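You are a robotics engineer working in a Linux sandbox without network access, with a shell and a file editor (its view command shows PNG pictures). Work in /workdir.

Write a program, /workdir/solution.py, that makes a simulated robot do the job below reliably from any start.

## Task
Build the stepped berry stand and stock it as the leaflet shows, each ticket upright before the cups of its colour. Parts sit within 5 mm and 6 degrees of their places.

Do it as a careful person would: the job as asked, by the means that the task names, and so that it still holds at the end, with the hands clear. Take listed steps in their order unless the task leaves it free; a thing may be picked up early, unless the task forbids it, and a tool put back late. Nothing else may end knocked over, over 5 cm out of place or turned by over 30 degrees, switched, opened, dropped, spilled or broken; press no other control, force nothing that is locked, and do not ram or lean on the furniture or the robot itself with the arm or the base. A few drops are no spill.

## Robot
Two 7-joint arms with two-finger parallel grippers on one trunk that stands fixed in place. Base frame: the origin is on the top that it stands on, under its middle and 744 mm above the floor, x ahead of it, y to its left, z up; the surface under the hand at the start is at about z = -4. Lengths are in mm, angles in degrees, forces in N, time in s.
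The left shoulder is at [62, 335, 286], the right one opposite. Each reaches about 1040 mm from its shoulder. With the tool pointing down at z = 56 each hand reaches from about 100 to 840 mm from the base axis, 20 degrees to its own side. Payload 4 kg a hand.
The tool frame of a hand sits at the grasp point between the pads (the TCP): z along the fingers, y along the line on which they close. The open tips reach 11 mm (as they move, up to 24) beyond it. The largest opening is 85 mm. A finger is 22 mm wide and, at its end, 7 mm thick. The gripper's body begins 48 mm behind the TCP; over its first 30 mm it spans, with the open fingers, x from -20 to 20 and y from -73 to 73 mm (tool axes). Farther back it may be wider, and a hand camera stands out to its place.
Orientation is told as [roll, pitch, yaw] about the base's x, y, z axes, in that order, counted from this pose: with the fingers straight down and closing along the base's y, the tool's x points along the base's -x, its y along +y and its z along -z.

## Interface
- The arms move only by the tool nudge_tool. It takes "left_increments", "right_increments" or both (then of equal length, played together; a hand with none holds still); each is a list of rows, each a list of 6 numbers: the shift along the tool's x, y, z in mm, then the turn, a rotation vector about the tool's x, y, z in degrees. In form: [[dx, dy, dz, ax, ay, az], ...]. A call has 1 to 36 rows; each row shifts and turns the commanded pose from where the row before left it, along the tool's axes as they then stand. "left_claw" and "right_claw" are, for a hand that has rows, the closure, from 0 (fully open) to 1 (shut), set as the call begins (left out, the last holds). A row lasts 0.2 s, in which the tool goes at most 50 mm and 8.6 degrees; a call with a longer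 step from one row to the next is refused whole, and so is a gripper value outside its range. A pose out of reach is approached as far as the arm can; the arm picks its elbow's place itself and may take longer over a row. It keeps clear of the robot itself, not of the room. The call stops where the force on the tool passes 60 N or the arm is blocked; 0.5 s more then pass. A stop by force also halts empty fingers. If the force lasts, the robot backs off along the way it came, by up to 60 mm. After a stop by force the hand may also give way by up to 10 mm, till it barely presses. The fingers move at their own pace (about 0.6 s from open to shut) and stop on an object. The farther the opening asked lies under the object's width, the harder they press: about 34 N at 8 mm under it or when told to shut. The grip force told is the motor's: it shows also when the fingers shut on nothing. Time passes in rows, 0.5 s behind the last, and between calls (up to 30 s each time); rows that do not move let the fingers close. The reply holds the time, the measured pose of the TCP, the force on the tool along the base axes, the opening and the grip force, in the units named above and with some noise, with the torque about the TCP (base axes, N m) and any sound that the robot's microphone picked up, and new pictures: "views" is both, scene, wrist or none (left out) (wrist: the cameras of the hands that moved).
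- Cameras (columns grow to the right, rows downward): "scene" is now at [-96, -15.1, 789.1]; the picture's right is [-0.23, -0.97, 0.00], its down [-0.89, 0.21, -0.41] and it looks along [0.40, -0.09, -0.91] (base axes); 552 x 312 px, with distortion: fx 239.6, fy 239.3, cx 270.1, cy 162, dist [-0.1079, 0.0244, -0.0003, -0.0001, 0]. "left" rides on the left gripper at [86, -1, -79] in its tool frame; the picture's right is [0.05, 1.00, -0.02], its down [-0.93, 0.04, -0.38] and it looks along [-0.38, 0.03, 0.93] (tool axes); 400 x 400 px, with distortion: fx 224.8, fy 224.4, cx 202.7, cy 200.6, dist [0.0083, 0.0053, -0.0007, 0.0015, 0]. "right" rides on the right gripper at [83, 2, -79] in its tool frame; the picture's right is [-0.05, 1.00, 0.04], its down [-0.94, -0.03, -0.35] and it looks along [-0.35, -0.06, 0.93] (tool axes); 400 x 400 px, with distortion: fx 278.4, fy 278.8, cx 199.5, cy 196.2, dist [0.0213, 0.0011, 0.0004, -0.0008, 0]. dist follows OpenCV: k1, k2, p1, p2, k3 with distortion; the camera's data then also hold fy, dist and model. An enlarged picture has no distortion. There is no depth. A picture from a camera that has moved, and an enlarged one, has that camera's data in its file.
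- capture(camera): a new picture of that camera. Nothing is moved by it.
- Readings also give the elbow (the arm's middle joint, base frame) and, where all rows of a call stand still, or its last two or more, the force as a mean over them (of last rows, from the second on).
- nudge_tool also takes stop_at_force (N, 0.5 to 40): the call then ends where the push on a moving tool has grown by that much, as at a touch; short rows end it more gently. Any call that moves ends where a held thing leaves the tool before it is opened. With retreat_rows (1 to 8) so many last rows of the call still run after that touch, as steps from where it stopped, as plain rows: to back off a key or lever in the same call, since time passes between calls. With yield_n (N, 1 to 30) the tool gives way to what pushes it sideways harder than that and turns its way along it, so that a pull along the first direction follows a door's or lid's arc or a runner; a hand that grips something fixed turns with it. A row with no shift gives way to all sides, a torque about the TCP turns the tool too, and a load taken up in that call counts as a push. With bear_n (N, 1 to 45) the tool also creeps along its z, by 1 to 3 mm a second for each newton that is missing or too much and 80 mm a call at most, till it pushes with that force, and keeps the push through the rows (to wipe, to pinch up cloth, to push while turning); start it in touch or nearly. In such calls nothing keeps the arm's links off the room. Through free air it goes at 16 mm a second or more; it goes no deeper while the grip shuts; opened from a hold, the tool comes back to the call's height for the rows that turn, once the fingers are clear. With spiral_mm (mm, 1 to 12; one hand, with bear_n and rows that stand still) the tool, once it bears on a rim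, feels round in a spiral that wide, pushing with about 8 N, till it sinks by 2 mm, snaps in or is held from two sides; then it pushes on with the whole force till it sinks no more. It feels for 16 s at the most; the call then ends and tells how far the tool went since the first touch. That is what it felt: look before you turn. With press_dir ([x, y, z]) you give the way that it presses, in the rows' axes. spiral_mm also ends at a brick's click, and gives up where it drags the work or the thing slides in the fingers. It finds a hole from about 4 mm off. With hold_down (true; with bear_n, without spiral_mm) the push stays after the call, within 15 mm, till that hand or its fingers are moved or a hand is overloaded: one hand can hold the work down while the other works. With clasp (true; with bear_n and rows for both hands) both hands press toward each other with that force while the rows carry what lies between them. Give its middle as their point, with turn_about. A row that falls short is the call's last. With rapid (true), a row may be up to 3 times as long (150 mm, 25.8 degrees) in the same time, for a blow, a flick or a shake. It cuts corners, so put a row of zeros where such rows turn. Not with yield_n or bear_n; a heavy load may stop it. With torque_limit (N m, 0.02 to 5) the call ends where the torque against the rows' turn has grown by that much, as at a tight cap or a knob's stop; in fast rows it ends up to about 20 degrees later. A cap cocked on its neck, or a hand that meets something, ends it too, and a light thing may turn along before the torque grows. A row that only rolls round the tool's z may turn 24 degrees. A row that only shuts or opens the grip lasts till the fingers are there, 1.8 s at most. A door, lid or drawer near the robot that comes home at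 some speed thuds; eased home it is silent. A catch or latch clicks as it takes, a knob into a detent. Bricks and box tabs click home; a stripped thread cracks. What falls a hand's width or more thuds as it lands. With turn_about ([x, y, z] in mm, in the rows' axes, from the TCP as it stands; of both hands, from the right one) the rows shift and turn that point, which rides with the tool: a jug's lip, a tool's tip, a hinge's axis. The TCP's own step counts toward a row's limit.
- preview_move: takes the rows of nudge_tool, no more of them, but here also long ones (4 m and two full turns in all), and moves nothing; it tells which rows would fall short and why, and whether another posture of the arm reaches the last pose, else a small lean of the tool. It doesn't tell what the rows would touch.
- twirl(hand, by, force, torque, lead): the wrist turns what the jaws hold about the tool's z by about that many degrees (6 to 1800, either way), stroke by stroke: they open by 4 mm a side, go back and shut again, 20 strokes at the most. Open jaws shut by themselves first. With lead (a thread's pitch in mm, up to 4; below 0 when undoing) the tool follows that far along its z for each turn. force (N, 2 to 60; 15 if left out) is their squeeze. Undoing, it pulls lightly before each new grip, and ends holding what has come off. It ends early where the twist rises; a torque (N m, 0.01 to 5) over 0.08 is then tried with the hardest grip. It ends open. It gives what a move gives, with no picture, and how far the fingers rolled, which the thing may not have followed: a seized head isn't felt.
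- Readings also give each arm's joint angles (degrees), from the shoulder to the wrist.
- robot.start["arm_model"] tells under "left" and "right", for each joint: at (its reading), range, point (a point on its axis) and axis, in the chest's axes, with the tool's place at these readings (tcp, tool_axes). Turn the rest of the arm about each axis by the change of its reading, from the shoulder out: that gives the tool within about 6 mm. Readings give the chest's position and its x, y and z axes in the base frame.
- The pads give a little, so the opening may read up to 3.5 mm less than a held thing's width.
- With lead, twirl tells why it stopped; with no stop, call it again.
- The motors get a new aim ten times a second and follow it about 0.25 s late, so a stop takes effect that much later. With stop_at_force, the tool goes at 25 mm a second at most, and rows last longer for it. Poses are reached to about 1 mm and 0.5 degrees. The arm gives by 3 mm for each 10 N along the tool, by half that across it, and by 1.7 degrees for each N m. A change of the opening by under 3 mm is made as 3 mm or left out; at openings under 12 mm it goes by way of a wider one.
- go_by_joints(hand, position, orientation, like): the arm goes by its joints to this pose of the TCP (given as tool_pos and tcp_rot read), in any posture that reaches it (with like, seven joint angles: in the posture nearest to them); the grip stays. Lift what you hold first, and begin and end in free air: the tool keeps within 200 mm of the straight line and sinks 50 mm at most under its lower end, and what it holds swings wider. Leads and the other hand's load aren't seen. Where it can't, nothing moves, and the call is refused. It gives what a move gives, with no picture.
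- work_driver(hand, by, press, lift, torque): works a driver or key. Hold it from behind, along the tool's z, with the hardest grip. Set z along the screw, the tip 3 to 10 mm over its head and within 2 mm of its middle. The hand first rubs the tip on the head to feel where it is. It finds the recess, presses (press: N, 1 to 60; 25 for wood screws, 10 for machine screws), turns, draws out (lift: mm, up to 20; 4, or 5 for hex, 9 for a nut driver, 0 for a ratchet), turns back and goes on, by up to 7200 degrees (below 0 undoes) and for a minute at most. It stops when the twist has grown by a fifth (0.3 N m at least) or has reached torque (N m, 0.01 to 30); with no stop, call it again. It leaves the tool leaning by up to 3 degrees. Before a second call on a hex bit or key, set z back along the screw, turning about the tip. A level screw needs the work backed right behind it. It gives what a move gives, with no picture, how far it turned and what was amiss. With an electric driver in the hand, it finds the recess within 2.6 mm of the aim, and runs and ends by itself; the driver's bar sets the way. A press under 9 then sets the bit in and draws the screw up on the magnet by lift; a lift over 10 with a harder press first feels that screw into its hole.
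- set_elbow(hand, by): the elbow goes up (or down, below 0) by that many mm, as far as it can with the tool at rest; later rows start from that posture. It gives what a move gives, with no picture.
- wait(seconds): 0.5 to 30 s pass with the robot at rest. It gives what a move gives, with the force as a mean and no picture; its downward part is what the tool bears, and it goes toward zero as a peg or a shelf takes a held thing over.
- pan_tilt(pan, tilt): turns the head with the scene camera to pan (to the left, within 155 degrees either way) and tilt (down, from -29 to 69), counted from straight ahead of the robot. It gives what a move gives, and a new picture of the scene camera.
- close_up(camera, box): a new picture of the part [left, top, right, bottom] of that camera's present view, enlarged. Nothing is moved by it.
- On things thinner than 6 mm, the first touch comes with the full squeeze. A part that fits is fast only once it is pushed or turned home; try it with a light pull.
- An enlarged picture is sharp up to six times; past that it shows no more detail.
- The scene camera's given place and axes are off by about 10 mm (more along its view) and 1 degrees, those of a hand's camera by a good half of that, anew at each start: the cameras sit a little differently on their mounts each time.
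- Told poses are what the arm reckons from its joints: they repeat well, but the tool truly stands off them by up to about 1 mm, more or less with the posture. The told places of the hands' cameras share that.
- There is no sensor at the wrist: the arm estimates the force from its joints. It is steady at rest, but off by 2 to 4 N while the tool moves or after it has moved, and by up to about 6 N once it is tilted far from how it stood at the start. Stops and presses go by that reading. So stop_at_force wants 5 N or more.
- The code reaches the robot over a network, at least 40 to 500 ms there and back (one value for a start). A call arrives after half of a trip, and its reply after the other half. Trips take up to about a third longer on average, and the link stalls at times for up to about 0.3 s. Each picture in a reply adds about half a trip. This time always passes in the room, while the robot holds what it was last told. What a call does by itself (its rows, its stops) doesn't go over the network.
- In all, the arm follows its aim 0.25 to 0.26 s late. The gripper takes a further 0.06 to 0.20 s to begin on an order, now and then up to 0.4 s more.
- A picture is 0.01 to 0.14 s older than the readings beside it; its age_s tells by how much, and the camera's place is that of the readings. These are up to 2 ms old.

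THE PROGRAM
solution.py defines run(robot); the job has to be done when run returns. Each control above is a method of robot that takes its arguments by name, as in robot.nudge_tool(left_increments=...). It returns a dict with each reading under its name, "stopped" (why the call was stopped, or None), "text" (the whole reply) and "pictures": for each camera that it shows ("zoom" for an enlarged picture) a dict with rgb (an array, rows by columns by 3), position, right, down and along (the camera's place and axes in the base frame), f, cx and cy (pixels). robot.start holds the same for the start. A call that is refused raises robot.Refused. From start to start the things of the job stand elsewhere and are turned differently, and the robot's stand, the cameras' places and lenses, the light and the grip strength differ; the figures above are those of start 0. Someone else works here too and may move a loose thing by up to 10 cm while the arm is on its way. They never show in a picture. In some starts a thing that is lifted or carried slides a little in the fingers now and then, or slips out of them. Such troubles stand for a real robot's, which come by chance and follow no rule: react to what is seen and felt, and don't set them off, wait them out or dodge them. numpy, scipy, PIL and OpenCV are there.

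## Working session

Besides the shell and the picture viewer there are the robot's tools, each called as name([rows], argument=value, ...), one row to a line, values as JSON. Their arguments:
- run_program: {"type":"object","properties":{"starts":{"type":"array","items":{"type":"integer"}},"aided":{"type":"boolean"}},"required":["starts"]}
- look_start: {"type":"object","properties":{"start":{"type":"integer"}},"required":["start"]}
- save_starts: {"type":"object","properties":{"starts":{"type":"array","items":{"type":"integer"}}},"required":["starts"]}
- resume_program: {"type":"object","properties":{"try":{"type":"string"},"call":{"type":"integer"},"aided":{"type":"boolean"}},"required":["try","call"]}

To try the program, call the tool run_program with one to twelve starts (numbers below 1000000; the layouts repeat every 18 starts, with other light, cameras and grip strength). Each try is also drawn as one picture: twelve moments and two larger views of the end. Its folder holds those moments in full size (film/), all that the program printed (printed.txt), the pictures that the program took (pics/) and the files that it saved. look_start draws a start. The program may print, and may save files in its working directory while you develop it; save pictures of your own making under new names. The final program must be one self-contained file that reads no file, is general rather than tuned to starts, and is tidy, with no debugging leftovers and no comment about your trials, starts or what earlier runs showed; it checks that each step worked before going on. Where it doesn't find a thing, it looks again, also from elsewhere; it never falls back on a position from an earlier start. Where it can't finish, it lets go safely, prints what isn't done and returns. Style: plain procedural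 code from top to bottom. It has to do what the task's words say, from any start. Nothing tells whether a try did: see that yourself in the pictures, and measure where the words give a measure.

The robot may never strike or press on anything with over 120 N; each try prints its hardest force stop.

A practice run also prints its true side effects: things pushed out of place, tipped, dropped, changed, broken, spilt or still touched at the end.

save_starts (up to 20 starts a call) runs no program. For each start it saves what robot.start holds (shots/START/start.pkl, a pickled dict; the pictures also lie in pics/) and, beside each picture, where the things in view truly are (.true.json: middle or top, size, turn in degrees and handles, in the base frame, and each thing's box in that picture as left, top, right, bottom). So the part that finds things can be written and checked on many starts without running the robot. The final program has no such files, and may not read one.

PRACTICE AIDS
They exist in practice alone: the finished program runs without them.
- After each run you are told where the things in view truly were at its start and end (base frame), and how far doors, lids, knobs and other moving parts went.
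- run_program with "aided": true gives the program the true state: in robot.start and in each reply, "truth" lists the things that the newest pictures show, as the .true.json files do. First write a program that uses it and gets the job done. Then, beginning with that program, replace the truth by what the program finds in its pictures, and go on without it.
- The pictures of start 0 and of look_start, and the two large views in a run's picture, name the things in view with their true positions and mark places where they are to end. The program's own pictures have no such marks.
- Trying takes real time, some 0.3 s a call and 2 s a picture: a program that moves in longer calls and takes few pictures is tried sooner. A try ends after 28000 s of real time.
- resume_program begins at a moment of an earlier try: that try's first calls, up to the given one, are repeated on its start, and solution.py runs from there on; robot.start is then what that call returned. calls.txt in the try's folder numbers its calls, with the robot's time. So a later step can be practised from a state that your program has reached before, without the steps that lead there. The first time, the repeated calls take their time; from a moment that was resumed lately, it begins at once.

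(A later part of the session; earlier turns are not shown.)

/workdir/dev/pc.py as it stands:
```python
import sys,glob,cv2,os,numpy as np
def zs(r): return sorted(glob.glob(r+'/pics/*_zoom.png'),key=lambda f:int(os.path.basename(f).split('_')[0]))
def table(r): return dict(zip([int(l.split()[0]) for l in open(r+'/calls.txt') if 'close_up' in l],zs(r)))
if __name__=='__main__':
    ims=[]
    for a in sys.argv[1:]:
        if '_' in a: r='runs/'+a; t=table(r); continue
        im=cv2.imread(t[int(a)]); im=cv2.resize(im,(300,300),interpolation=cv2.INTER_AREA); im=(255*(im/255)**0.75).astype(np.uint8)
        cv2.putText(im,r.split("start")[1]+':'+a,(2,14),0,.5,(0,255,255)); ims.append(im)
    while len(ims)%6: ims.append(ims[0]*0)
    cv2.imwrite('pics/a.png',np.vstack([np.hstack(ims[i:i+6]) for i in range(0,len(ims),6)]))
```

View /workdir/pics/a.png

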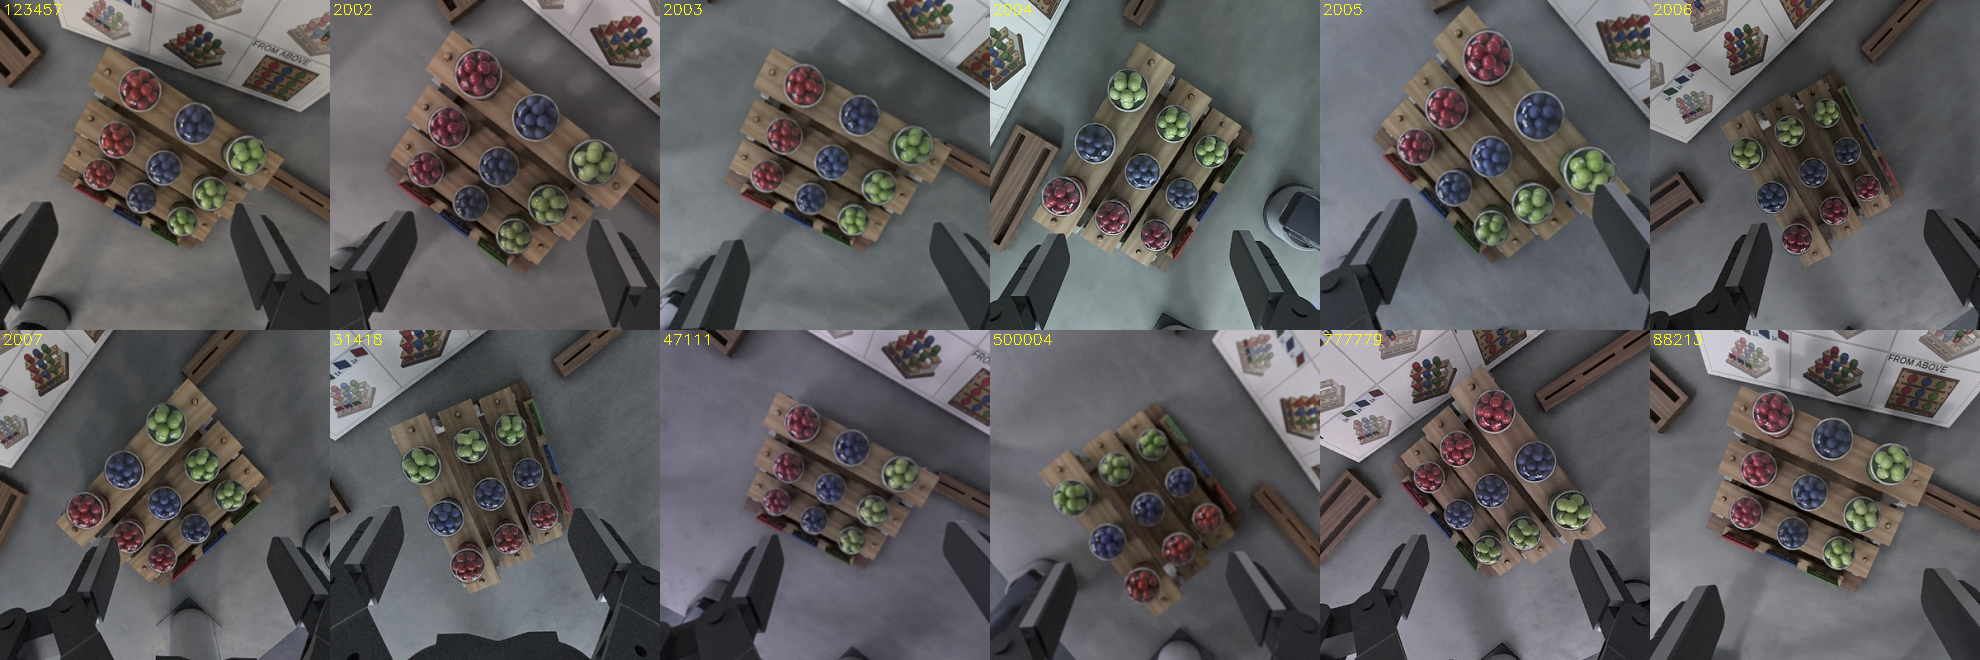

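```bash
cd /workdir; f(){ sed -n "$1p" runs/067_start123457/calls.txt | grep -v wait| awk '{if ($4=="close_up") printf " %s ",$1; else printf "%s",substr($4,1,1)}' | sed -E 's/n{6,}/N/g'; echo; }; f 640,860; f 1480,1900; python3 dev/pc.py 067_start123457 1224 1227 1230 1240 1243 1246 1281 1357 1360 1386 1409 1412
```

```text
nnn 643 nnn 647 gg 651 N 667 n 669 N 695 n 697 nn 700 gg 704  705 n 707 nnn 711 nnn 715 gg 720 N 760 n 762 N 799 n 801 n 810 g 813  814 n 816 nnn 820 nnn 824 gg 829 N 843 n 845 N
n 1481 N 1506 n 1508 Ngnn 1526 g 1529 g 1532 g 1535 g 1538 N 1550 n 1552 N 1577 n 1579 nn 1589 gg 1600 n 1609 nnnnngg 1626 ngnn 1632 g 1635 g 1638 g 1641 g 1644 N 1686 n 1688 N 1721 n 1723 n 1732 gg 1736 n 1738 nnnnngg 1755 N 1795 n 1797 N 1821 n 1823 n 1825 gg 1829  1830 n 1832 nnn 1836 nnn 1840 ngng 1847 g 1850 g 1853 ngn 1858 g 1861 g 1864 g 1867 gg 1872 nnnngnn 1881 g 1884 g 1887 g 1890 gg 1895 nnnng
```

View /workdir/pics/a.png

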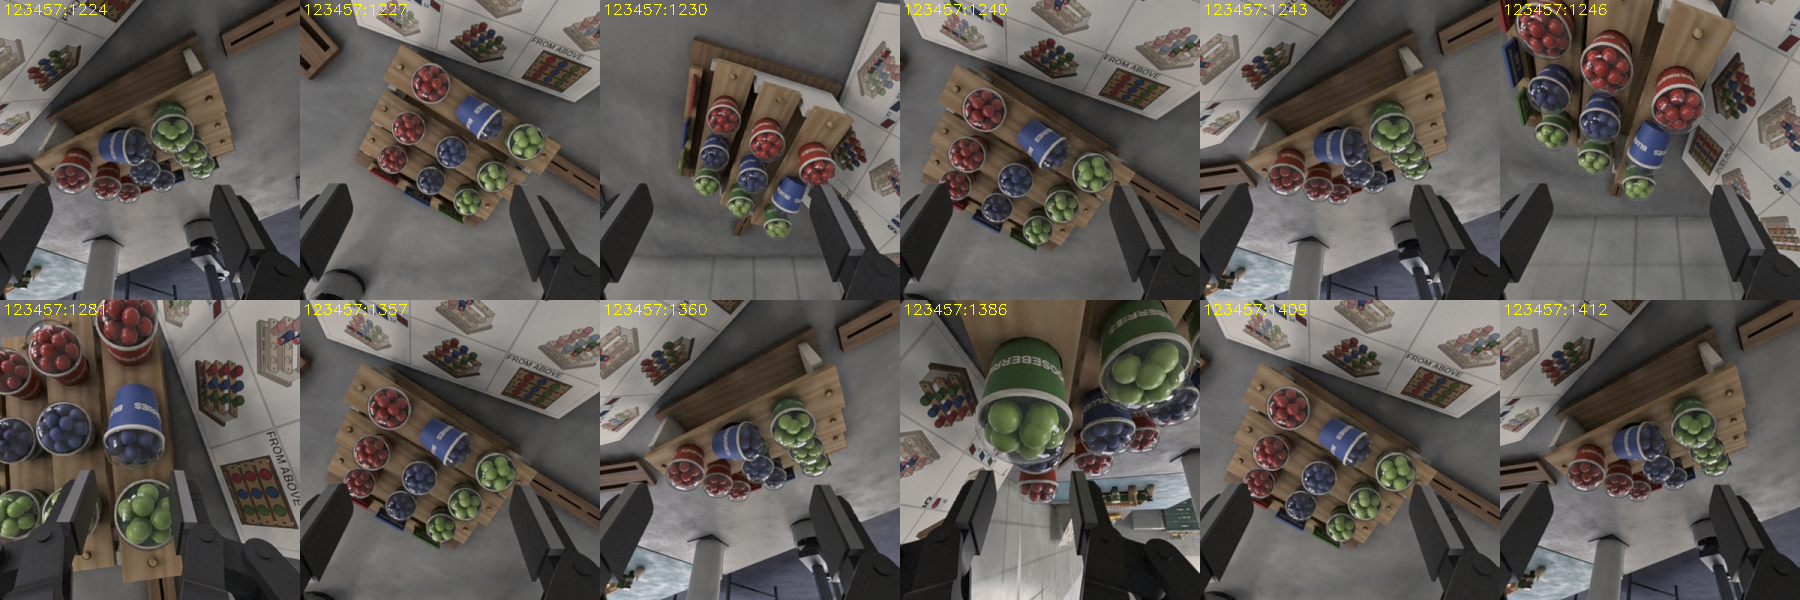

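```bash
cd /workdir; python3 dev/pc.py 067_start123457 697 700 704 707 711 715 1825 1829 1836 1840 1861 1887
```

```text
(no output)
```

View /workdir/pics/a.png

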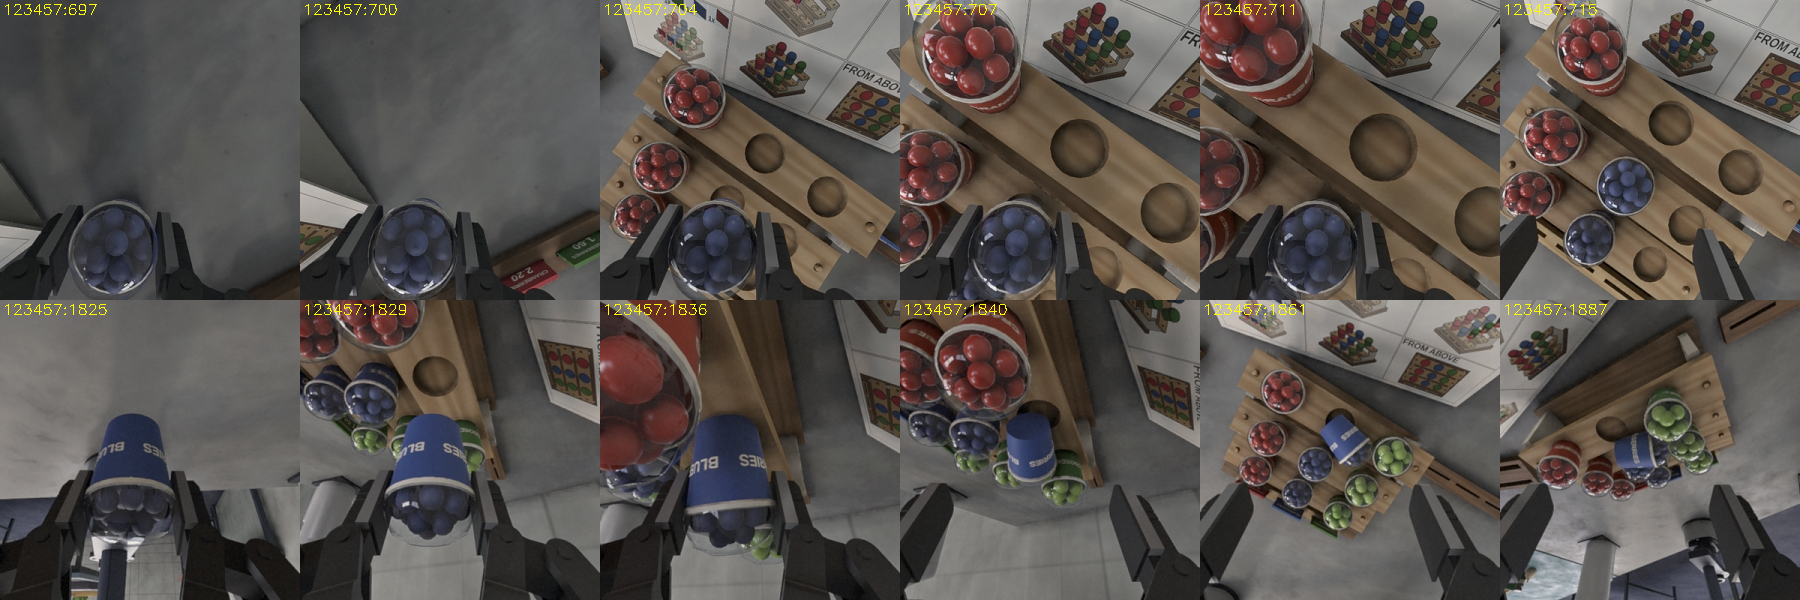

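```bash
cd /workdir; python3 dev/pc.py 067_start123457 799 810 816 820 824 958; sed -n '820,825p;1836,1841p' runs/067_start123457/calls.txt | tr '\n' ';'; sed -n '700,1112p' runs/067_start2003/calls.txt | grep -v wait| awk '{if ($4=="close_up") printf " %s ",$1; else printf "%s",substr($4,1,1)}' | sed -E 's/n{6,}/N/g'
```

```text
820 1298.7 s close_up;821 1300.7 s nudge_tool;822 1302.9 s nudge_tool;823 1304.5 s nudge_tool;824 1304.8 s close_up;825 1312.0 s go_by_joints;1836 3116.1 s close_up;1837 3117.9 s nudge_tool;1838 3119.9 s nudge_tool;1839 3121.7 s nudge_tool;1840 3121.9 s close_up;1841 3123.7 s nudge_tool; 700 N 726 n 728 n 737 g 740  741 n 743 nnn 747 nnn 751 ngnn 757 g 760 g 763 g 766 g 769 N 787 n 789 N 810 n 812 n 821 gg 825 n 827 nnnnngg 837 N 859 n 861 N 880 n 882 n 884 gg 888  889 n 891 nnn 895 nnn 899 gg 903 nnn 907 n 909 N 932 n 934 nn 937 gg 941  942 n 944 nnn 948 nnn 952 g 955 N 965 n 967 N 988 n 990 nn 993 g 996  997 n 999 nnn 1003 nnn 1007 gg 1012 n 1014 n 1016 n 1018 nn 1021 gg 1025  1026 n 1028 nnn 1032 nnn 1036 gg 1040 n 1042 n 1044 n 1046 nn 1049 gg 1053  1054 n 1056 nnn 1060 nnn 1064 gg 1069 n 1071 n 1073 n 1075 nn 1078 ggggg 1085  1086 n 1088 nnn 1092 nnn 1096 gg 1101 g 1104 g 1107 ngn
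```

View /workdir/pics/a.png

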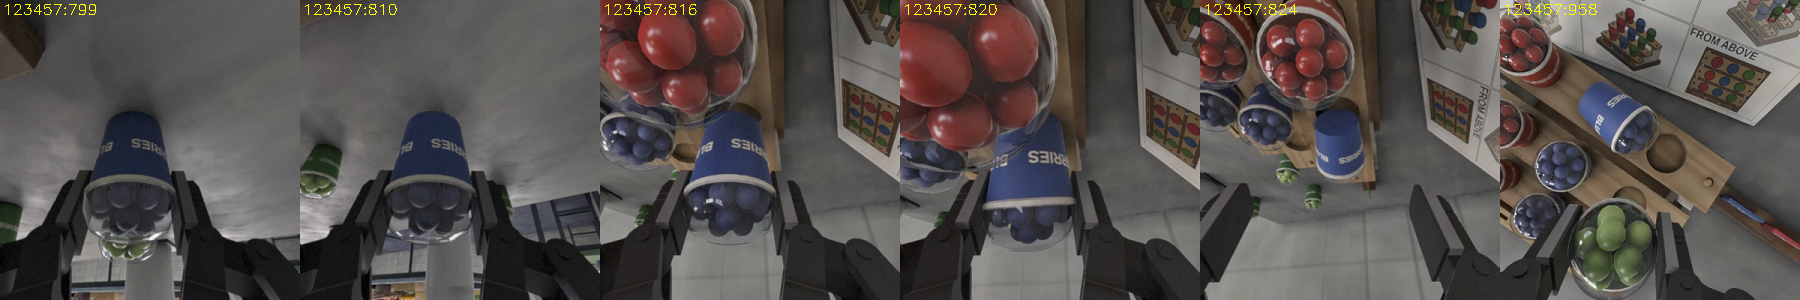

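```bash
cd /workdir && cmp solution.py dev/final_v2.py && echo same && wc -l solution.py && ls runs | tail -15 && cat /tmp/m.py
```

```text
same
2259 solution.py
064_start1011
065_start1011
066_start1002
067_start123457
067_start2002
067_start2003
067_start2004
067_start2005
067_start2006
067_start2007
067_start31418
067_start47111
067_start500004
067_start777779
067_start88213
import sys; sys.path.insert(0,'/workdir')
import numpy as np
from solution import PLINTH as P, SIDE as S, TREAD as T, CUP, TICKET
# plinth; 2 sides; 3 treads; 3 red cups; red ticket; 3 blue cups; blue ticket; 2 green cups   (x y z yaw)
D={1000:"374 -105 16 -78;412 -228 64 12;359 22 64 12;453 -88 114 102;319 -117 48 -78;386 -102 81 -78;371 -28 112;436 -13 145;303 -42 79;247 -53 42 -78;453 -88 145;387 -102 112;320 -116 79;265 -129 42 102;402 -177 112;468 -163 145",
1001:"374 52 16 -93;379 -68 60 -3;392 171 60 -3;450 48 107 -93;386 51 76 -93;322 55 46 87;391 123 106;326 127 75;454 119 137;272 129 40 87;321 56 75;385 53 106;449 48 137;269 59 40 -93;317 -15 75;445 -24 137",
1002:"335 50 10 -105;315 -72 56 -15;377 166 56 -15;345 47 72 75;282 64 41 -104;409 31 104 -104;363 118 103;301 135 71;427 102 134;249 148 35 75;409 32 134;283 64 71;344 48 103;231 79 35 -104;327 -24 103;264 -7 71",
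1003:"400 -39 11 -88;414 -159 55 2;407 81 55 2;410 -38 71 -88;474 -37 102 92;347 -41 40 -88;345 32 70;409 33 101;471 34 132;293 29 35 92;409 -39 101;348 -40 70;475 -35 132;296 -43 35 92;476 -107 132;349 -112 70",
1004:"228 125 17 -5;350 126 62 85;107 146 62 86;234 200 109 -5;228 136 78 175;223 72 47 175;157 142 108;162 206 139;150 78 77;147 25 41 -5;228 136 108;234 199 139;223 71 77;218 19 41 175;306 194 139;300 130 108",
1005:"346 -192 13 -89;360 -326 62 1;356 -58 62 1;358 -192 80 -89;287 -193 46 -89;429 -190 115 91;285 -113 79;427 -112 148;358 -111 113;228 -114 40 -90;430 -190 148;359 -193 113;286 -193 79;227 -194 40 -89;431 -272 148;288 -272 79",
1006:"370 -91 14 -98;397 26 58 -8;364 -210 58 -8;444 -101 104 -98;380 -92 74 -98;318 -83 43 -98;454 -31 134;327 -13 72;391 -22 103;277 -5 37 -98;382 -92 103;444 -101 134;316 -84 72;267 -77 38 -98;307 -154 72;371 -162 103",
1007:"403 43 15 174;271 45 64 -96;534 19 64 -96;395 -37 115 -6;403 33 81 174;409 102 47 174;488 94 80;474 -45 148;482 26 114;494 151 41 -5;408 102 80;396 -36 148;402 32 114;415 159 41 -6;324 40 114;316 -31 148",
1008:"284 -54 13 79;296 72 60 169;249 -176 60 169;207 -39 109 -101;273 -52 77 -101;338 -65 44 -101;192 -113 140;324 -139 75;258 -126 108;380 -148 38 -100;206 -40 140;272 -53 108;338 -65 75;393 -75 38 -101;352 10 75;221 34 140",
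1009:"324 -140 7 13;436 -105 51 103;208 -155 51 103;309 -69 96 -168;322 -130 66 -168;335 -191 36 13;267 -206 65;255 -145 95;242 -84 125;279 -257 31 -167;309 -69 125;336 -190 65;322 -131 95;346 -241 31 13;404 -175 65;389 -115 95",
1010:"351 -73 7 -94;371 50 54 -4;352 -198 54 -4;428 -79 102 85;362 -73 70 -94;295 -69 38 -94;368 1 101;302 6 69;435 -4 133;246 10 32 86;429 -80 133;360 -74 101;296 -68 69;241 -64 33 86;291 -143 69;357 -147 101",
1011:"305 -252 14 178;172 -259 63 -92;437 -269 63 -92;302 -334 115 -2;305 -264 81 178;308 -193 46 178;385 -267 113;380 -338 147;387 -196 79;388 -140 40 178;309 -193 79;303 -335 147;306 -264 113;311 -136 40 178;228 -261 113;229 -191 79"}
rows=[(P.groove_y+(i-1)*S.run,P.groove_floor+S.low+i*S.rise) for i in range(3)]
z0=P.rail_top/2
cup=lambda c:[(c*T.pitch,y,z+T.pocket_floor+CUP.height/2-z0) for y,z in rows]
tk=lambda c:[(c*P.pitch,P.rail_y,P.slot_floor+TICKET.height/2-z0)]
seats=2*[[(i*P.groove_x,P.groove_y,P.groove_floor+(S.low+2*S.rise+S.peg_height)/2-z0) for i in(-1,1)]]+3*[[(0,y,z+T.height/2-z0) for y,z in rows]]+3*[cup(-1)]+[tk(-1)]+3*[cup(0)]+[tk(0)]+2*[cup(1)]
for k,s in D.items():
    v=[list(map(float,x.split())) for x in s.split(';')]; a=np.radians(v[0][3]); R=np.array([[np.cos(a),np.sin(a),0],[-np.sin(a),np.cos(a),0],[0,0,1]])
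    loc=[R@(np.array(x[:3])-v[0][:3]) for x in v[1:]]; sc=np.linalg.norm(loc[0]-loc[1])/2/P.groove_x
    e=[np.linalg.norm(np.array(st)*sc-l,axis=1).min() for l,st in zip(loc,seats)]
    ang=[abs((x[3]-v[0][3]-90+180)%360-180) if i<2 else abs((x[3]-v[0][3]+90)%180-90) for i,x in enumerate(v[1:]) if len(x)>3]
    print(k,'scale %.3f worst %.1f mm, %d deg'%(sc,max(e),max(ang)))
```

```bash
cd /workdir && ls runs/067_start123457 && tail -40 runs/067_start123457/printed.txt && wc -l src/*.py
```

```text
calls.txt
film
film.png
pics
printed.txt
solution.py
The blue cup has left its seat.
Trying again: the fingers did not get hold of the blue cup.
Trying again: the blue cup is not where it was.
Trying again: the fingers did not get hold of the blue cup.
Trying again: the blue cup is not where it was.
Trying again: the blue cup is not in its seat.
Trying again: the blue cup had to be slid into the open.
Trying again: the blue cup had to be slid into the open.
Trying again: the blue cup had to be slid into the open.
Trying again: the blue cup had to be slid into the open.
Trying again: the blue cup is not where it was.
Trying again: the fingers did not get hold of the blue cup.
Trying again: the blue cup is not where it was.
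The stand is built and stocked.
    76 src/00_head.py
   148 src/10_geom.py
   237 src/20_shapes.py
    75 src/25_clear.py
   114 src/30_see.py
   245 src/40_act.py
   292 src/50_find.py
   148 src/60_survey.py
   227 src/70_plan.py
   245 src/72_check.py
   288 src/75_move_parts.py
   100 src/78_recover.py
    95 src/80_world.py
  2290 total
```

```bash
cd /workdir && cat src/00_head.py src/70_plan.py
```

```text
"""Builds the stepped berry stand and stocks it as the leaflet shows.

Lengths are in mm and angles in degrees. A pose is a 4 x 4 matrix in the base frame.
"""
from functools import cache
from types import SimpleNamespace

import cv2
import numpy as np
from scipy import ndimage
from scipy.sparse.csgraph import dijkstra
from scipy.spatial.transform import Rotation

HANDS = ("left", "right")
CAMERAS = HANDS + ("scene",)
X, Y, Z = np.eye(3)
DOWN = np.diag([-1.0, 1.0, -1.0, 1.0])
PARKED = np.array([0.0, -22.0, 0.0, 80.0, 0.0, 65.0, 0.0])
ALOFT = np.array([0.0, -5.0, 0.0, 85.0, 0.0, 100.0, 0.0])  # out of the way with a load
HOVER, LIFT = 100, 75  # how far off the tool waits before a grip, and how high it lifts
SPARES, SLACK = (15, 7), 8.5  # how much wider than a thing the fingers open to take it and to leave it
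ALL_ROUND = ((0, 20), (-70, -15), (70, -15))  # spins and leans of a hand that looks a thing over
ON_TABLE, ANYHOW = [7, 7, 0.3, 0.1, 0.1, 5], [14, 14, 14, 12, 12, 8]  # leeway of a fit along and about x, y and z

# Proportions of the kit; its size is measured. A part's origin is the middle of its foot, x runs along it.
# The plinth's ticket rail lies toward -y, a side's highest step toward +x.
PLINTH = SimpleNamespace(length=288, width=240, height=21.8, groove_x=123.2, groove_y=10.9, groove_length=198,
                         groove_width=12.85, groove_floor=4, rail_y=-108.5, rail_length=218.6, rail_width=17.8,
                         rail_top=33.8, pitch=73.55, slot_length=57.25, slot_width=4.85, slot_floor=22)
SIDE = SimpleNamespace(run=65.45, thickness=11.9, low=37.7, rise=31.7, peg_radius=3.9, peg_shoulder=13.5, peg_height=16)
TREAD = SimpleNamespace(length=274, width=53.6, height=12.9, hole_x=123.1, hole_radius=4.4, pitch=73.4,
                        pocket_radius=19.75, pocket_floor=4)
TICKET = SimpleNamespace(length=55.55, thickness=3.97, height=39.7)
CUP = SimpleNamespace(foot_radius=17.4, neck_radius=22.6, neck=43.5, rim_radius=23.7, rim=45.8, mouth_radius=21.7,
                      height=65.3)
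RACK = SimpleNamespace(floor=4, depth=16, bar_top=12, bar_width=35.8)
LEAFLET = SimpleNamespace(width=438, height=310, slope=60)
# How far under a board's width the fingers close, for a weak and for a strong gripper (its force in N when shut).
STRENGTHS, SQUEEZE = (30, 45), (8, 6)
# How far under a cup's width the fingers are set before they slide onto it; closing them on it would dent it.
CUP_SQUEEZE = SimpleNamespace(first=3.3, least=1.8, most=4.7)
# How deep a part's seat is, and how far above the seat's floor it is let go.
ENTRY = {"side": 18, "tread": 16, "cup": 9, "ticket": 12}
LET_GO = {"side": 0, "tread": 0, "cup": 0, "ticket": 4}
# Offsets at which a part is tried in its seat, one after the other.
PROBES = ((0, 0), (0, 0), (0, 0), (1.4, 0), (-1.4, 0), (0, 0.8), (0, -0.8),
          (1.2, 1), (-1.2, -1), (1.2, -1), (-1.2, 1), (2.8, 0), (-2.8, 0))
# Turns about its x in which a part lies on the table, and in which it may lean on something.
LYING = {"side": (0, 90, -90), "tread": (0, 90, 180), "cup": (0, 82), "ticket": (0, 90)}
LEANING = {"side": (30, -30, 60, -60), "tread": (30, 60), "cup": (40, 120), "ticket": (30, 60)}
# Share of its outline that has to show for a part to count as seen where it is expected, and as found elsewhere.
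TRUST = {"side": 0.45, "tread": 0.8, "cup": 0.4, "ticket": 0.5}
FOUND = {"plinth": 0.7, "side": 0.7, "tread": 0.84, "cup": 0.56, "ticket": 0.72}
THIN = ("side", "ticket")

# Weights of red, green and blue that rise across an edge toward the named surface.
BRIGHT = np.array([0.33, 0.34, 0.33])
WOODEN = np.array([1.0, 0.0, -1.0])
CHALKY = np.array([0.0, 0.3, 0.7])
COLOURS = {"red": np.array([0.8, -0.8, 0.0]), "green": np.array([-0.7, 1.5, -0.8]), "blue": np.array([-0.6, -0.5, 1.1])}
# Hue, its leeway and the least saturation of a paint, in the plane of log(red / green) and log(green / blue).
PAINTS = {"wood": (46, 34, 0.12), "red": (-6, 24, 0.35), "green": (118, 34, 0.18), "blue": (-110, 32, 0.15)}


class Trouble(Exception):
    """A step did not work out."""


class Refusal(Trouble):
    """The robot refused a call."""


def varied(record, **changes):
    return SimpleNamespace(**{**vars(record), **changes})


# ---------------------------------------------------------------- planning a transfer

def new_grip(point, width, depth, facing, lean, cost):
    """A way to hold a thing: the pads close on the point, and their tips reach the depth beyond it.

    Unleaned, the hand comes down the z of the facing pose and closes along its y.
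    """
    pose = shift(*point) @ facing @ turn(Y, lean) @ DOWN @ shift(z=depth - tip_reach(width))
    cost += (lean / 16) ** 2
    return SimpleNamespace(pose=pose, width=width, lean=lean, release=min(width + SLACK, 85), cost=cost)


def low_grip(point, width, above, facing, lean, cost):
    """A grip on a flat thing in which the tips stay just above the point on its underside."""
    return new_grip(point + (above + 11 * abs(np.sin(np.radians(lean)))) * facing[:3, 2], width, 0, facing, lean, cost)


def grips(w, thing):
    """The ways to hold the thing, cheapest first; the dearest ones serve when it has fallen over."""
    s, plain, leans = w.scale, np.eye(4), np.array([0, 12, -12, 24, -24, 36, -36, 48, -48])
    spins = turn(Z, [0, 180])
    if thing.kind == "cup":
        # Leaning finger tips slip over a cup's rim, where level ones may catch.
        rim, width = s * (CUP.rim - 1) * Z, 2 * s * CUP.rim_radius
        found = [new_grip(rim, width, depth, plain, side * lean, 8 - depth / 2 + 8 * (lean < 20))
                 for depth in (16, 12) for lean in (14, 24, 32, 40, 48, 58, 68, 82, 100, 118) for side in (1, -1)]
    elif thing.kind == "side":
        found = [new_grip(s * np.array([6, 0, z]), s * SIDE.thickness, 14, spin, lean, (z - 50) / 20 + 3 * i)
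                 for z in (50, 56) for i, spin in enumerate(spins) for lean in leans]
        found += [low_grip(s * np.array([x, face * SIDE.thickness / 2, top / 2]), s * top, 1.5,
                           turn(X, 90 * face) @ spin, lean, cost)
                  for x, top, cost in ((-12, SIDE.low + SIDE.rise, 10), (-40, SIDE.low, 14))
                  for face in (-1, 1) for spin in spins for lean in leans]
    elif thing.kind == "tread":
        found = [low_grip(x * X, s * TREAD.width, 2.5, plain, lean, abs(x) / 10 + abs(lean) / 12)
                 for x in (0, 25, -25, 50, -50, 75, -75, 100, -100) for lean in leans]
        found += [low_grip(s * (x * X + TREAD.height * Z), s * TREAD.width, 1.5, turn(X, 180), lean, 10 + x / 10)
                  for x in (0, 60) for lean in (0, 25, 45)]
        found += [new_grip(s * np.array([x, 14, TREAD.height / 2]), s * TREAD.height, 14, turn(X, -90) @ spin, lean, 10)
                  for x in (-37, 37) for spin in spins for lean in (0, 25, 45)]
    else:
        # A ticket is held by its faces, near the end away from the camera, so that the knuckles pass between the cups.
        found = [new_grip([x * s, 0, s * TICKET.height - 5], s * TICKET.thickness, 7, plain, lean, abs(x - 17) / 10)
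                 for x in (17, 22, 8, -17) for lean in leans]
        flat, underside = turn(X, -90), -s * TICKET.thickness / 2
        found += [low_grip(underside * Y + 27 * s * Z, s * TICKET.length, 0.7, flat @ turn(Z, -90) @ spin, lean, 30)
                  for spin in spins for lean in [*leans, 60]]
        found += [low_grip(np.array([0, underside, s * TICKET.height / 2]), s * TICKET.height, 0.7, flat @ spin, 0, 32)
                  for spin in spins]
    body, fitting = moved(thing.blocks, plain, s), []
    for grip in found:
        balls = beads(hand_blocks(grip.width)[:5], 8)
        if clearance(apply(grip.pose, balls[:, :3])[None], balls[:, 3], body)[0] > 3:
            fitting += [varied(grip, hand=hand, opening=min(grip.width + spare, 85), cost=grip.cost + 5 * i)
                        for i, spare in enumerate(SPARES) for hand in HANDS]
    return sorted(fitting, key=lambda grip: grip.cost)


def best_approach(w, hand, thing, tools, opening, picking):
    """Cost, tool pose and first posture of the best of several ways to pick or place, the other arm being parked."""
    w = varied(w, reading={**w.reading, other_hand(hand) + "_joint angles": PARKED})
    balls, lowered = beads(hand_blocks(opening), 6), varied(w, table=w.table - 12)
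    back, up = tools @ shift(z=-HOVER if picking else -60), shift(z=LIFT) @ tools
    above = apply(tools, balls[:, :3])[..., 2] - balls[:, 3] - w.table
    # Only the finger tips may come close to the table, and a plan leaves room for a load that sits a little askew.
    room = (above[:, balls[:, 2] < -20].min(1) - 6 * (w.held[hand] is None)) * (above.min(1) > 0) * (tools[:, 2, 2] < 0)
    for poses in [tools @ shift(z=-short) for short in (0, 15, 35, 60)] + [back, shift(z=LIFT / 2) @ tools, up]:
        alive = room > 1
        if alive.any():
            room[alive] = np.minimum(room[alive], hand_room(lowered, hand, poses[alive], balls, [thing]))
    alive = room > 1
    if not alive.any():
        return np.inf, None, None
    paths = np.stack([back, (back + tools) / 2, tools, (tools + up) / 2, up], 1)[alive]
    joints, cost = best_postures(w, hand, paths if picking else paths[:, ::-1], [thing])
    cost += 6 * np.maximum(1 - room[alive] / 12, 0) ** 2 + (joints[:, 6] / 200) ** 2
    cost += 15 * np.abs(tools[alive, 2, 1]) * (thing.kind == "cup")
    for across in thing.snags if picking else ():  # lines along which the fingers have failed to grip it
        cost += 6 * (tools[alive, :3, 1] @ across) ** 8
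    return cost.min(), tools[alive][cost.argmin()], joints[cost.argmin()]


def best_pick(w, thing, grip):
    return best_approach(w, grip.hand, thing, thing.pose @ likenesses(thing) @ grip.pose, grip.opening, True)


def best_place(w, thing, grip, targets):
    return best_approach(w, grip.hand, thing, targets @ grip.pose, grip.release, False)


def plan_transfer(w, things, options, targets):
    """The thing and the grip with which one of the targets is reached most easily, or None."""
    best = None
    for grip in options:
        for thing in things:
            limit = best.cost if best else np.inf
            cost = grip.cost + thing.misses[grip.hand] * w.random.uniform(1, 4)
            cost += 0.5 * (np.abs(joints_of(w, other_hand(grip.hand)) - PARKED).max() > 10)
            if cost < limit:
                effort, tool, joints = best_pick(w, thing, grip)
                cost += effort
            if cost < limit:
                effort, end, _ = best_place(w, thing, grip, targets)
                cost += effort
            if cost < limit:
                best = SimpleNamespace(thing=thing, hand=grip.hand, grip=grip, cost=cost, tool=tool, joints=joints,
                                       target=end @ inverse(grip.pose))
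    return best


def on_table(w, thing):
    """Blocks for all that stands on the table beside the thing."""
    return np.vstack([surroundings(w, [thing])[1:], mast_blocks(), own_column(w, "left"), own_column(w, "right")])


def free_rests(w, thing, turned):
    """Poses in which the thing, so turned, can rest on a free part of the table: the best few for each direction."""
    places = grid([120, -480], [600, 481], 30, w.table)
    blocks, balls = on_table(w, thing), beads(moved(thing.blocks, resting(w, thing, turned), w.scale), 20)
    rests = [np.empty((0, 4, 4))]
    for yaw in turn(Z, np.arange(0, 360, 30)):
        poses = np.array([shift(*place) for place in places]) @ yaw
        room = clearance(apply(poses, balls[:, :3]), balls[:, 3], blocks)
        best = np.argsort(length(places - 340 * X) / 15 - np.minimum(room, 55) + w.random.uniform(0, 8, len(room)))[:4]
        rests.append(poses[best[room[best] > 18]] @ resting(w, thing, turned))
    return np.concatenate(rests)


def free_slots(w, thing):
    """Poses in which the thing, if it is a ticket, can stand in the rack."""
    tickets = [other for other in w.things if other.kind == thing.kind == "ticket"]
    taken = [other.pose for other in tickets if other is not thing and other.pose is not None]
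    return np.reshape([other.rack @ likenesses(thing) for other in tickets
                       if other.rack is not None and all(gap(other.rack, pose)[0] > 45 for pose in taken)], (-1, 4, 4))


def rest_choices(w, thing):
    """Groups of poses in which the thing can be put down, the safest first: in a rack, upright, on end, as it lies."""
    if thing.kind == "ticket":
        yield free_slots(w, thing)
        racks = [side.rack for side in w.things if side.kind == "side" and side.rack is not None]
        yield np.reshape([rack @ shift(x) @ turn(X, lean) @ likenesses(thing)
                          for rack in racks for x in (-60, 0, 60) for lean in (-12, 12)], (-1, 4, 4))
    for angle in {"side": (0, 90), "tread": (0, 90, -90)}.get(thing.kind, [0]):
        yield free_rests(w, thing, turn(Y, angle))
    if thing.kind == "cup":
        yield np.concatenate([free_rests(w, thing, turn(Y, side * LYING["cup"][1])) for side in (-1, 1)])
    else:
        lying = np.concatenate([turn(X, tilt) @ likenesses(thing) for tilt in LYING[thing.kind]])
        yield free_rests(w, thing, lying[np.argmax(lying[:, 2, :3] @ thing.pose[2, :3])])


def seating(options):
    """The grips that serve at the stand, where a steep one would put the camera behind a tread."""
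    return [grip for grip in options if abs(grip.lean) <= 60]


def plan_relay(w, thing, options, goals, choices):
    """A transfer of the thing to a rest from which it can be taken to a goal or at least to a safer rest; or None."""
    without = varied(w, things=[other for other in w.things if other is not thing])
    first = [grip for grip in options if best_pick(w, thing, grip)[0] < np.inf]
    final = [grip for grip in seating(options) if best_place(w, thing, grip, goals)[0] < np.inf]
    stages = [(final, goals)]
    for rests in choices if first and final else ():
        untried = rests
        for _ in range(8):
            plan = len(untried) and plan_transfer(w, [thing], first, untried)
            if not plan:
                break
            if any(plan_transfer(without, [varied(thing, pose=plan.target)], *stage) for stage in stages):
                return plan
            untried = untried[[max(gap(rest, plan.target)) > 20 for rest in untried]]
        if len(untried) and tilt_of(thing.pose) > 20:
            stages.append(([grip for grip in options if best_place(w, thing, grip, untried[:12])[0] < np.inf], untried))
    return None


def plan_fetch(w, things, options, goals):
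    """A transfer of one of the things to a goal or to a rest on its way; a fallen cup or ticket is stood up first."""
    plan = None
    for thing in things:
        if thing.colour and tilt_of(thing.pose) > 10:
            plan = plan or plan_relay(w, thing, options, goals, [next(rest_choices(w, thing))])
    plan = plan or plan_transfer(w, things, seating(options), goals)
    for thing in things:
        plan = plan or plan_relay(w, thing, options, goals, rest_choices(w, thing))
    return plan


def pushing_tools(w, thing, way, fingers, on_top):
    """Poses of all sorts in which the finger tips stand just over the thing or just behind it, seen along the way."""
    points, middle = apply(sized(thing.pose, w.scale), thing.edges[:, :3]), middle_of(w, thing, thing.pose)
    back, side, low = np.abs(apply(inverse(way), points - middle).min(0))
    tools = np.array([twist([0, 0, 0, *w.random.uniform(-28, 28, 2), 0]) @ spin @ DOWN @ shift(z=-tip_reach(0))
                      for spin in turn(Z, np.arange(360))])
    tools[:, 2, 3] -= (apply(tools, fingers[:, :3])[..., 2] - fingers[:, 3]).min(1)
    over = [0, -5, low + 3], [back / 2, 5, low + 3]
    behind = [-back - 18, -side / 2, 1 - low], [-back, side / 2, low / 2 - 1.5]
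    tools[:, :3, 3] += middle + apply(way, w.random.uniform(*over if on_top else behind, (360, 3)))
    return tools[clearance(apply(tools, fingers[:, :3]), fingers[:, 3], moved(thing.blocks, thing.pose, w.scale)) > 2]


def plan_shove(w, thing, on_top):
    """A stroke with which the shut fingers push a hemmed-in thing toward the open, or drag it by its top; or None."""
    body, fingers = beads(moved(thing.blocks, thing.pose, w.scale), 8), beads(hand_blocks(0), 6)
    blocks, distances, best = on_table(w, thing), np.arange(0, 121, 10), None
    for way in turn(Z, np.arange(0, 360, 15)):
        places = body[:, :3] + distances[:, None, None] * way[:3, 0]
        room = clearance(places, body[:, 3], blocks)
        costs = distances / 18 + length(places.mean(1) - 340 * X) / 12 - np.minimum(room, 60) / 3
        costs += w.random.uniform(0, 3)
        costs[(np.cumsum(room < min(room[0], 1) - 2.5) > 0) | (distances < 20)] = np.inf
        if not costs.min() < (best.cost if best else np.inf):
            continue
        stroke, tools = (distances[costs.argmin()] + 10) * way[:3, 0], pushing_tools(w, thing, way, fingers, on_top)
        for share in np.linspace(0, 1, 6):
            tools = tools[clearance(apply(tools, fingers[:, :3]) + share * stroke, fingers[:, 3], blocks) > 1]
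        for hand in HANDS if len(tools) else ():
            cost, tool, joints = best_approach(w, hand, thing, tools, 0, True)
            if tool is not None:
                cost += costs.min() + best_approach(w, hand, thing, shift(*stroke) @ tool[None], 0, True)[0]
            if cost < (best.cost if best else np.inf):
                best = SimpleNamespace(thing=thing, hand=hand, cost=cost, tool=tool, joints=joints, stroke=stroke,
                                       on_top=on_top)
    return best
```

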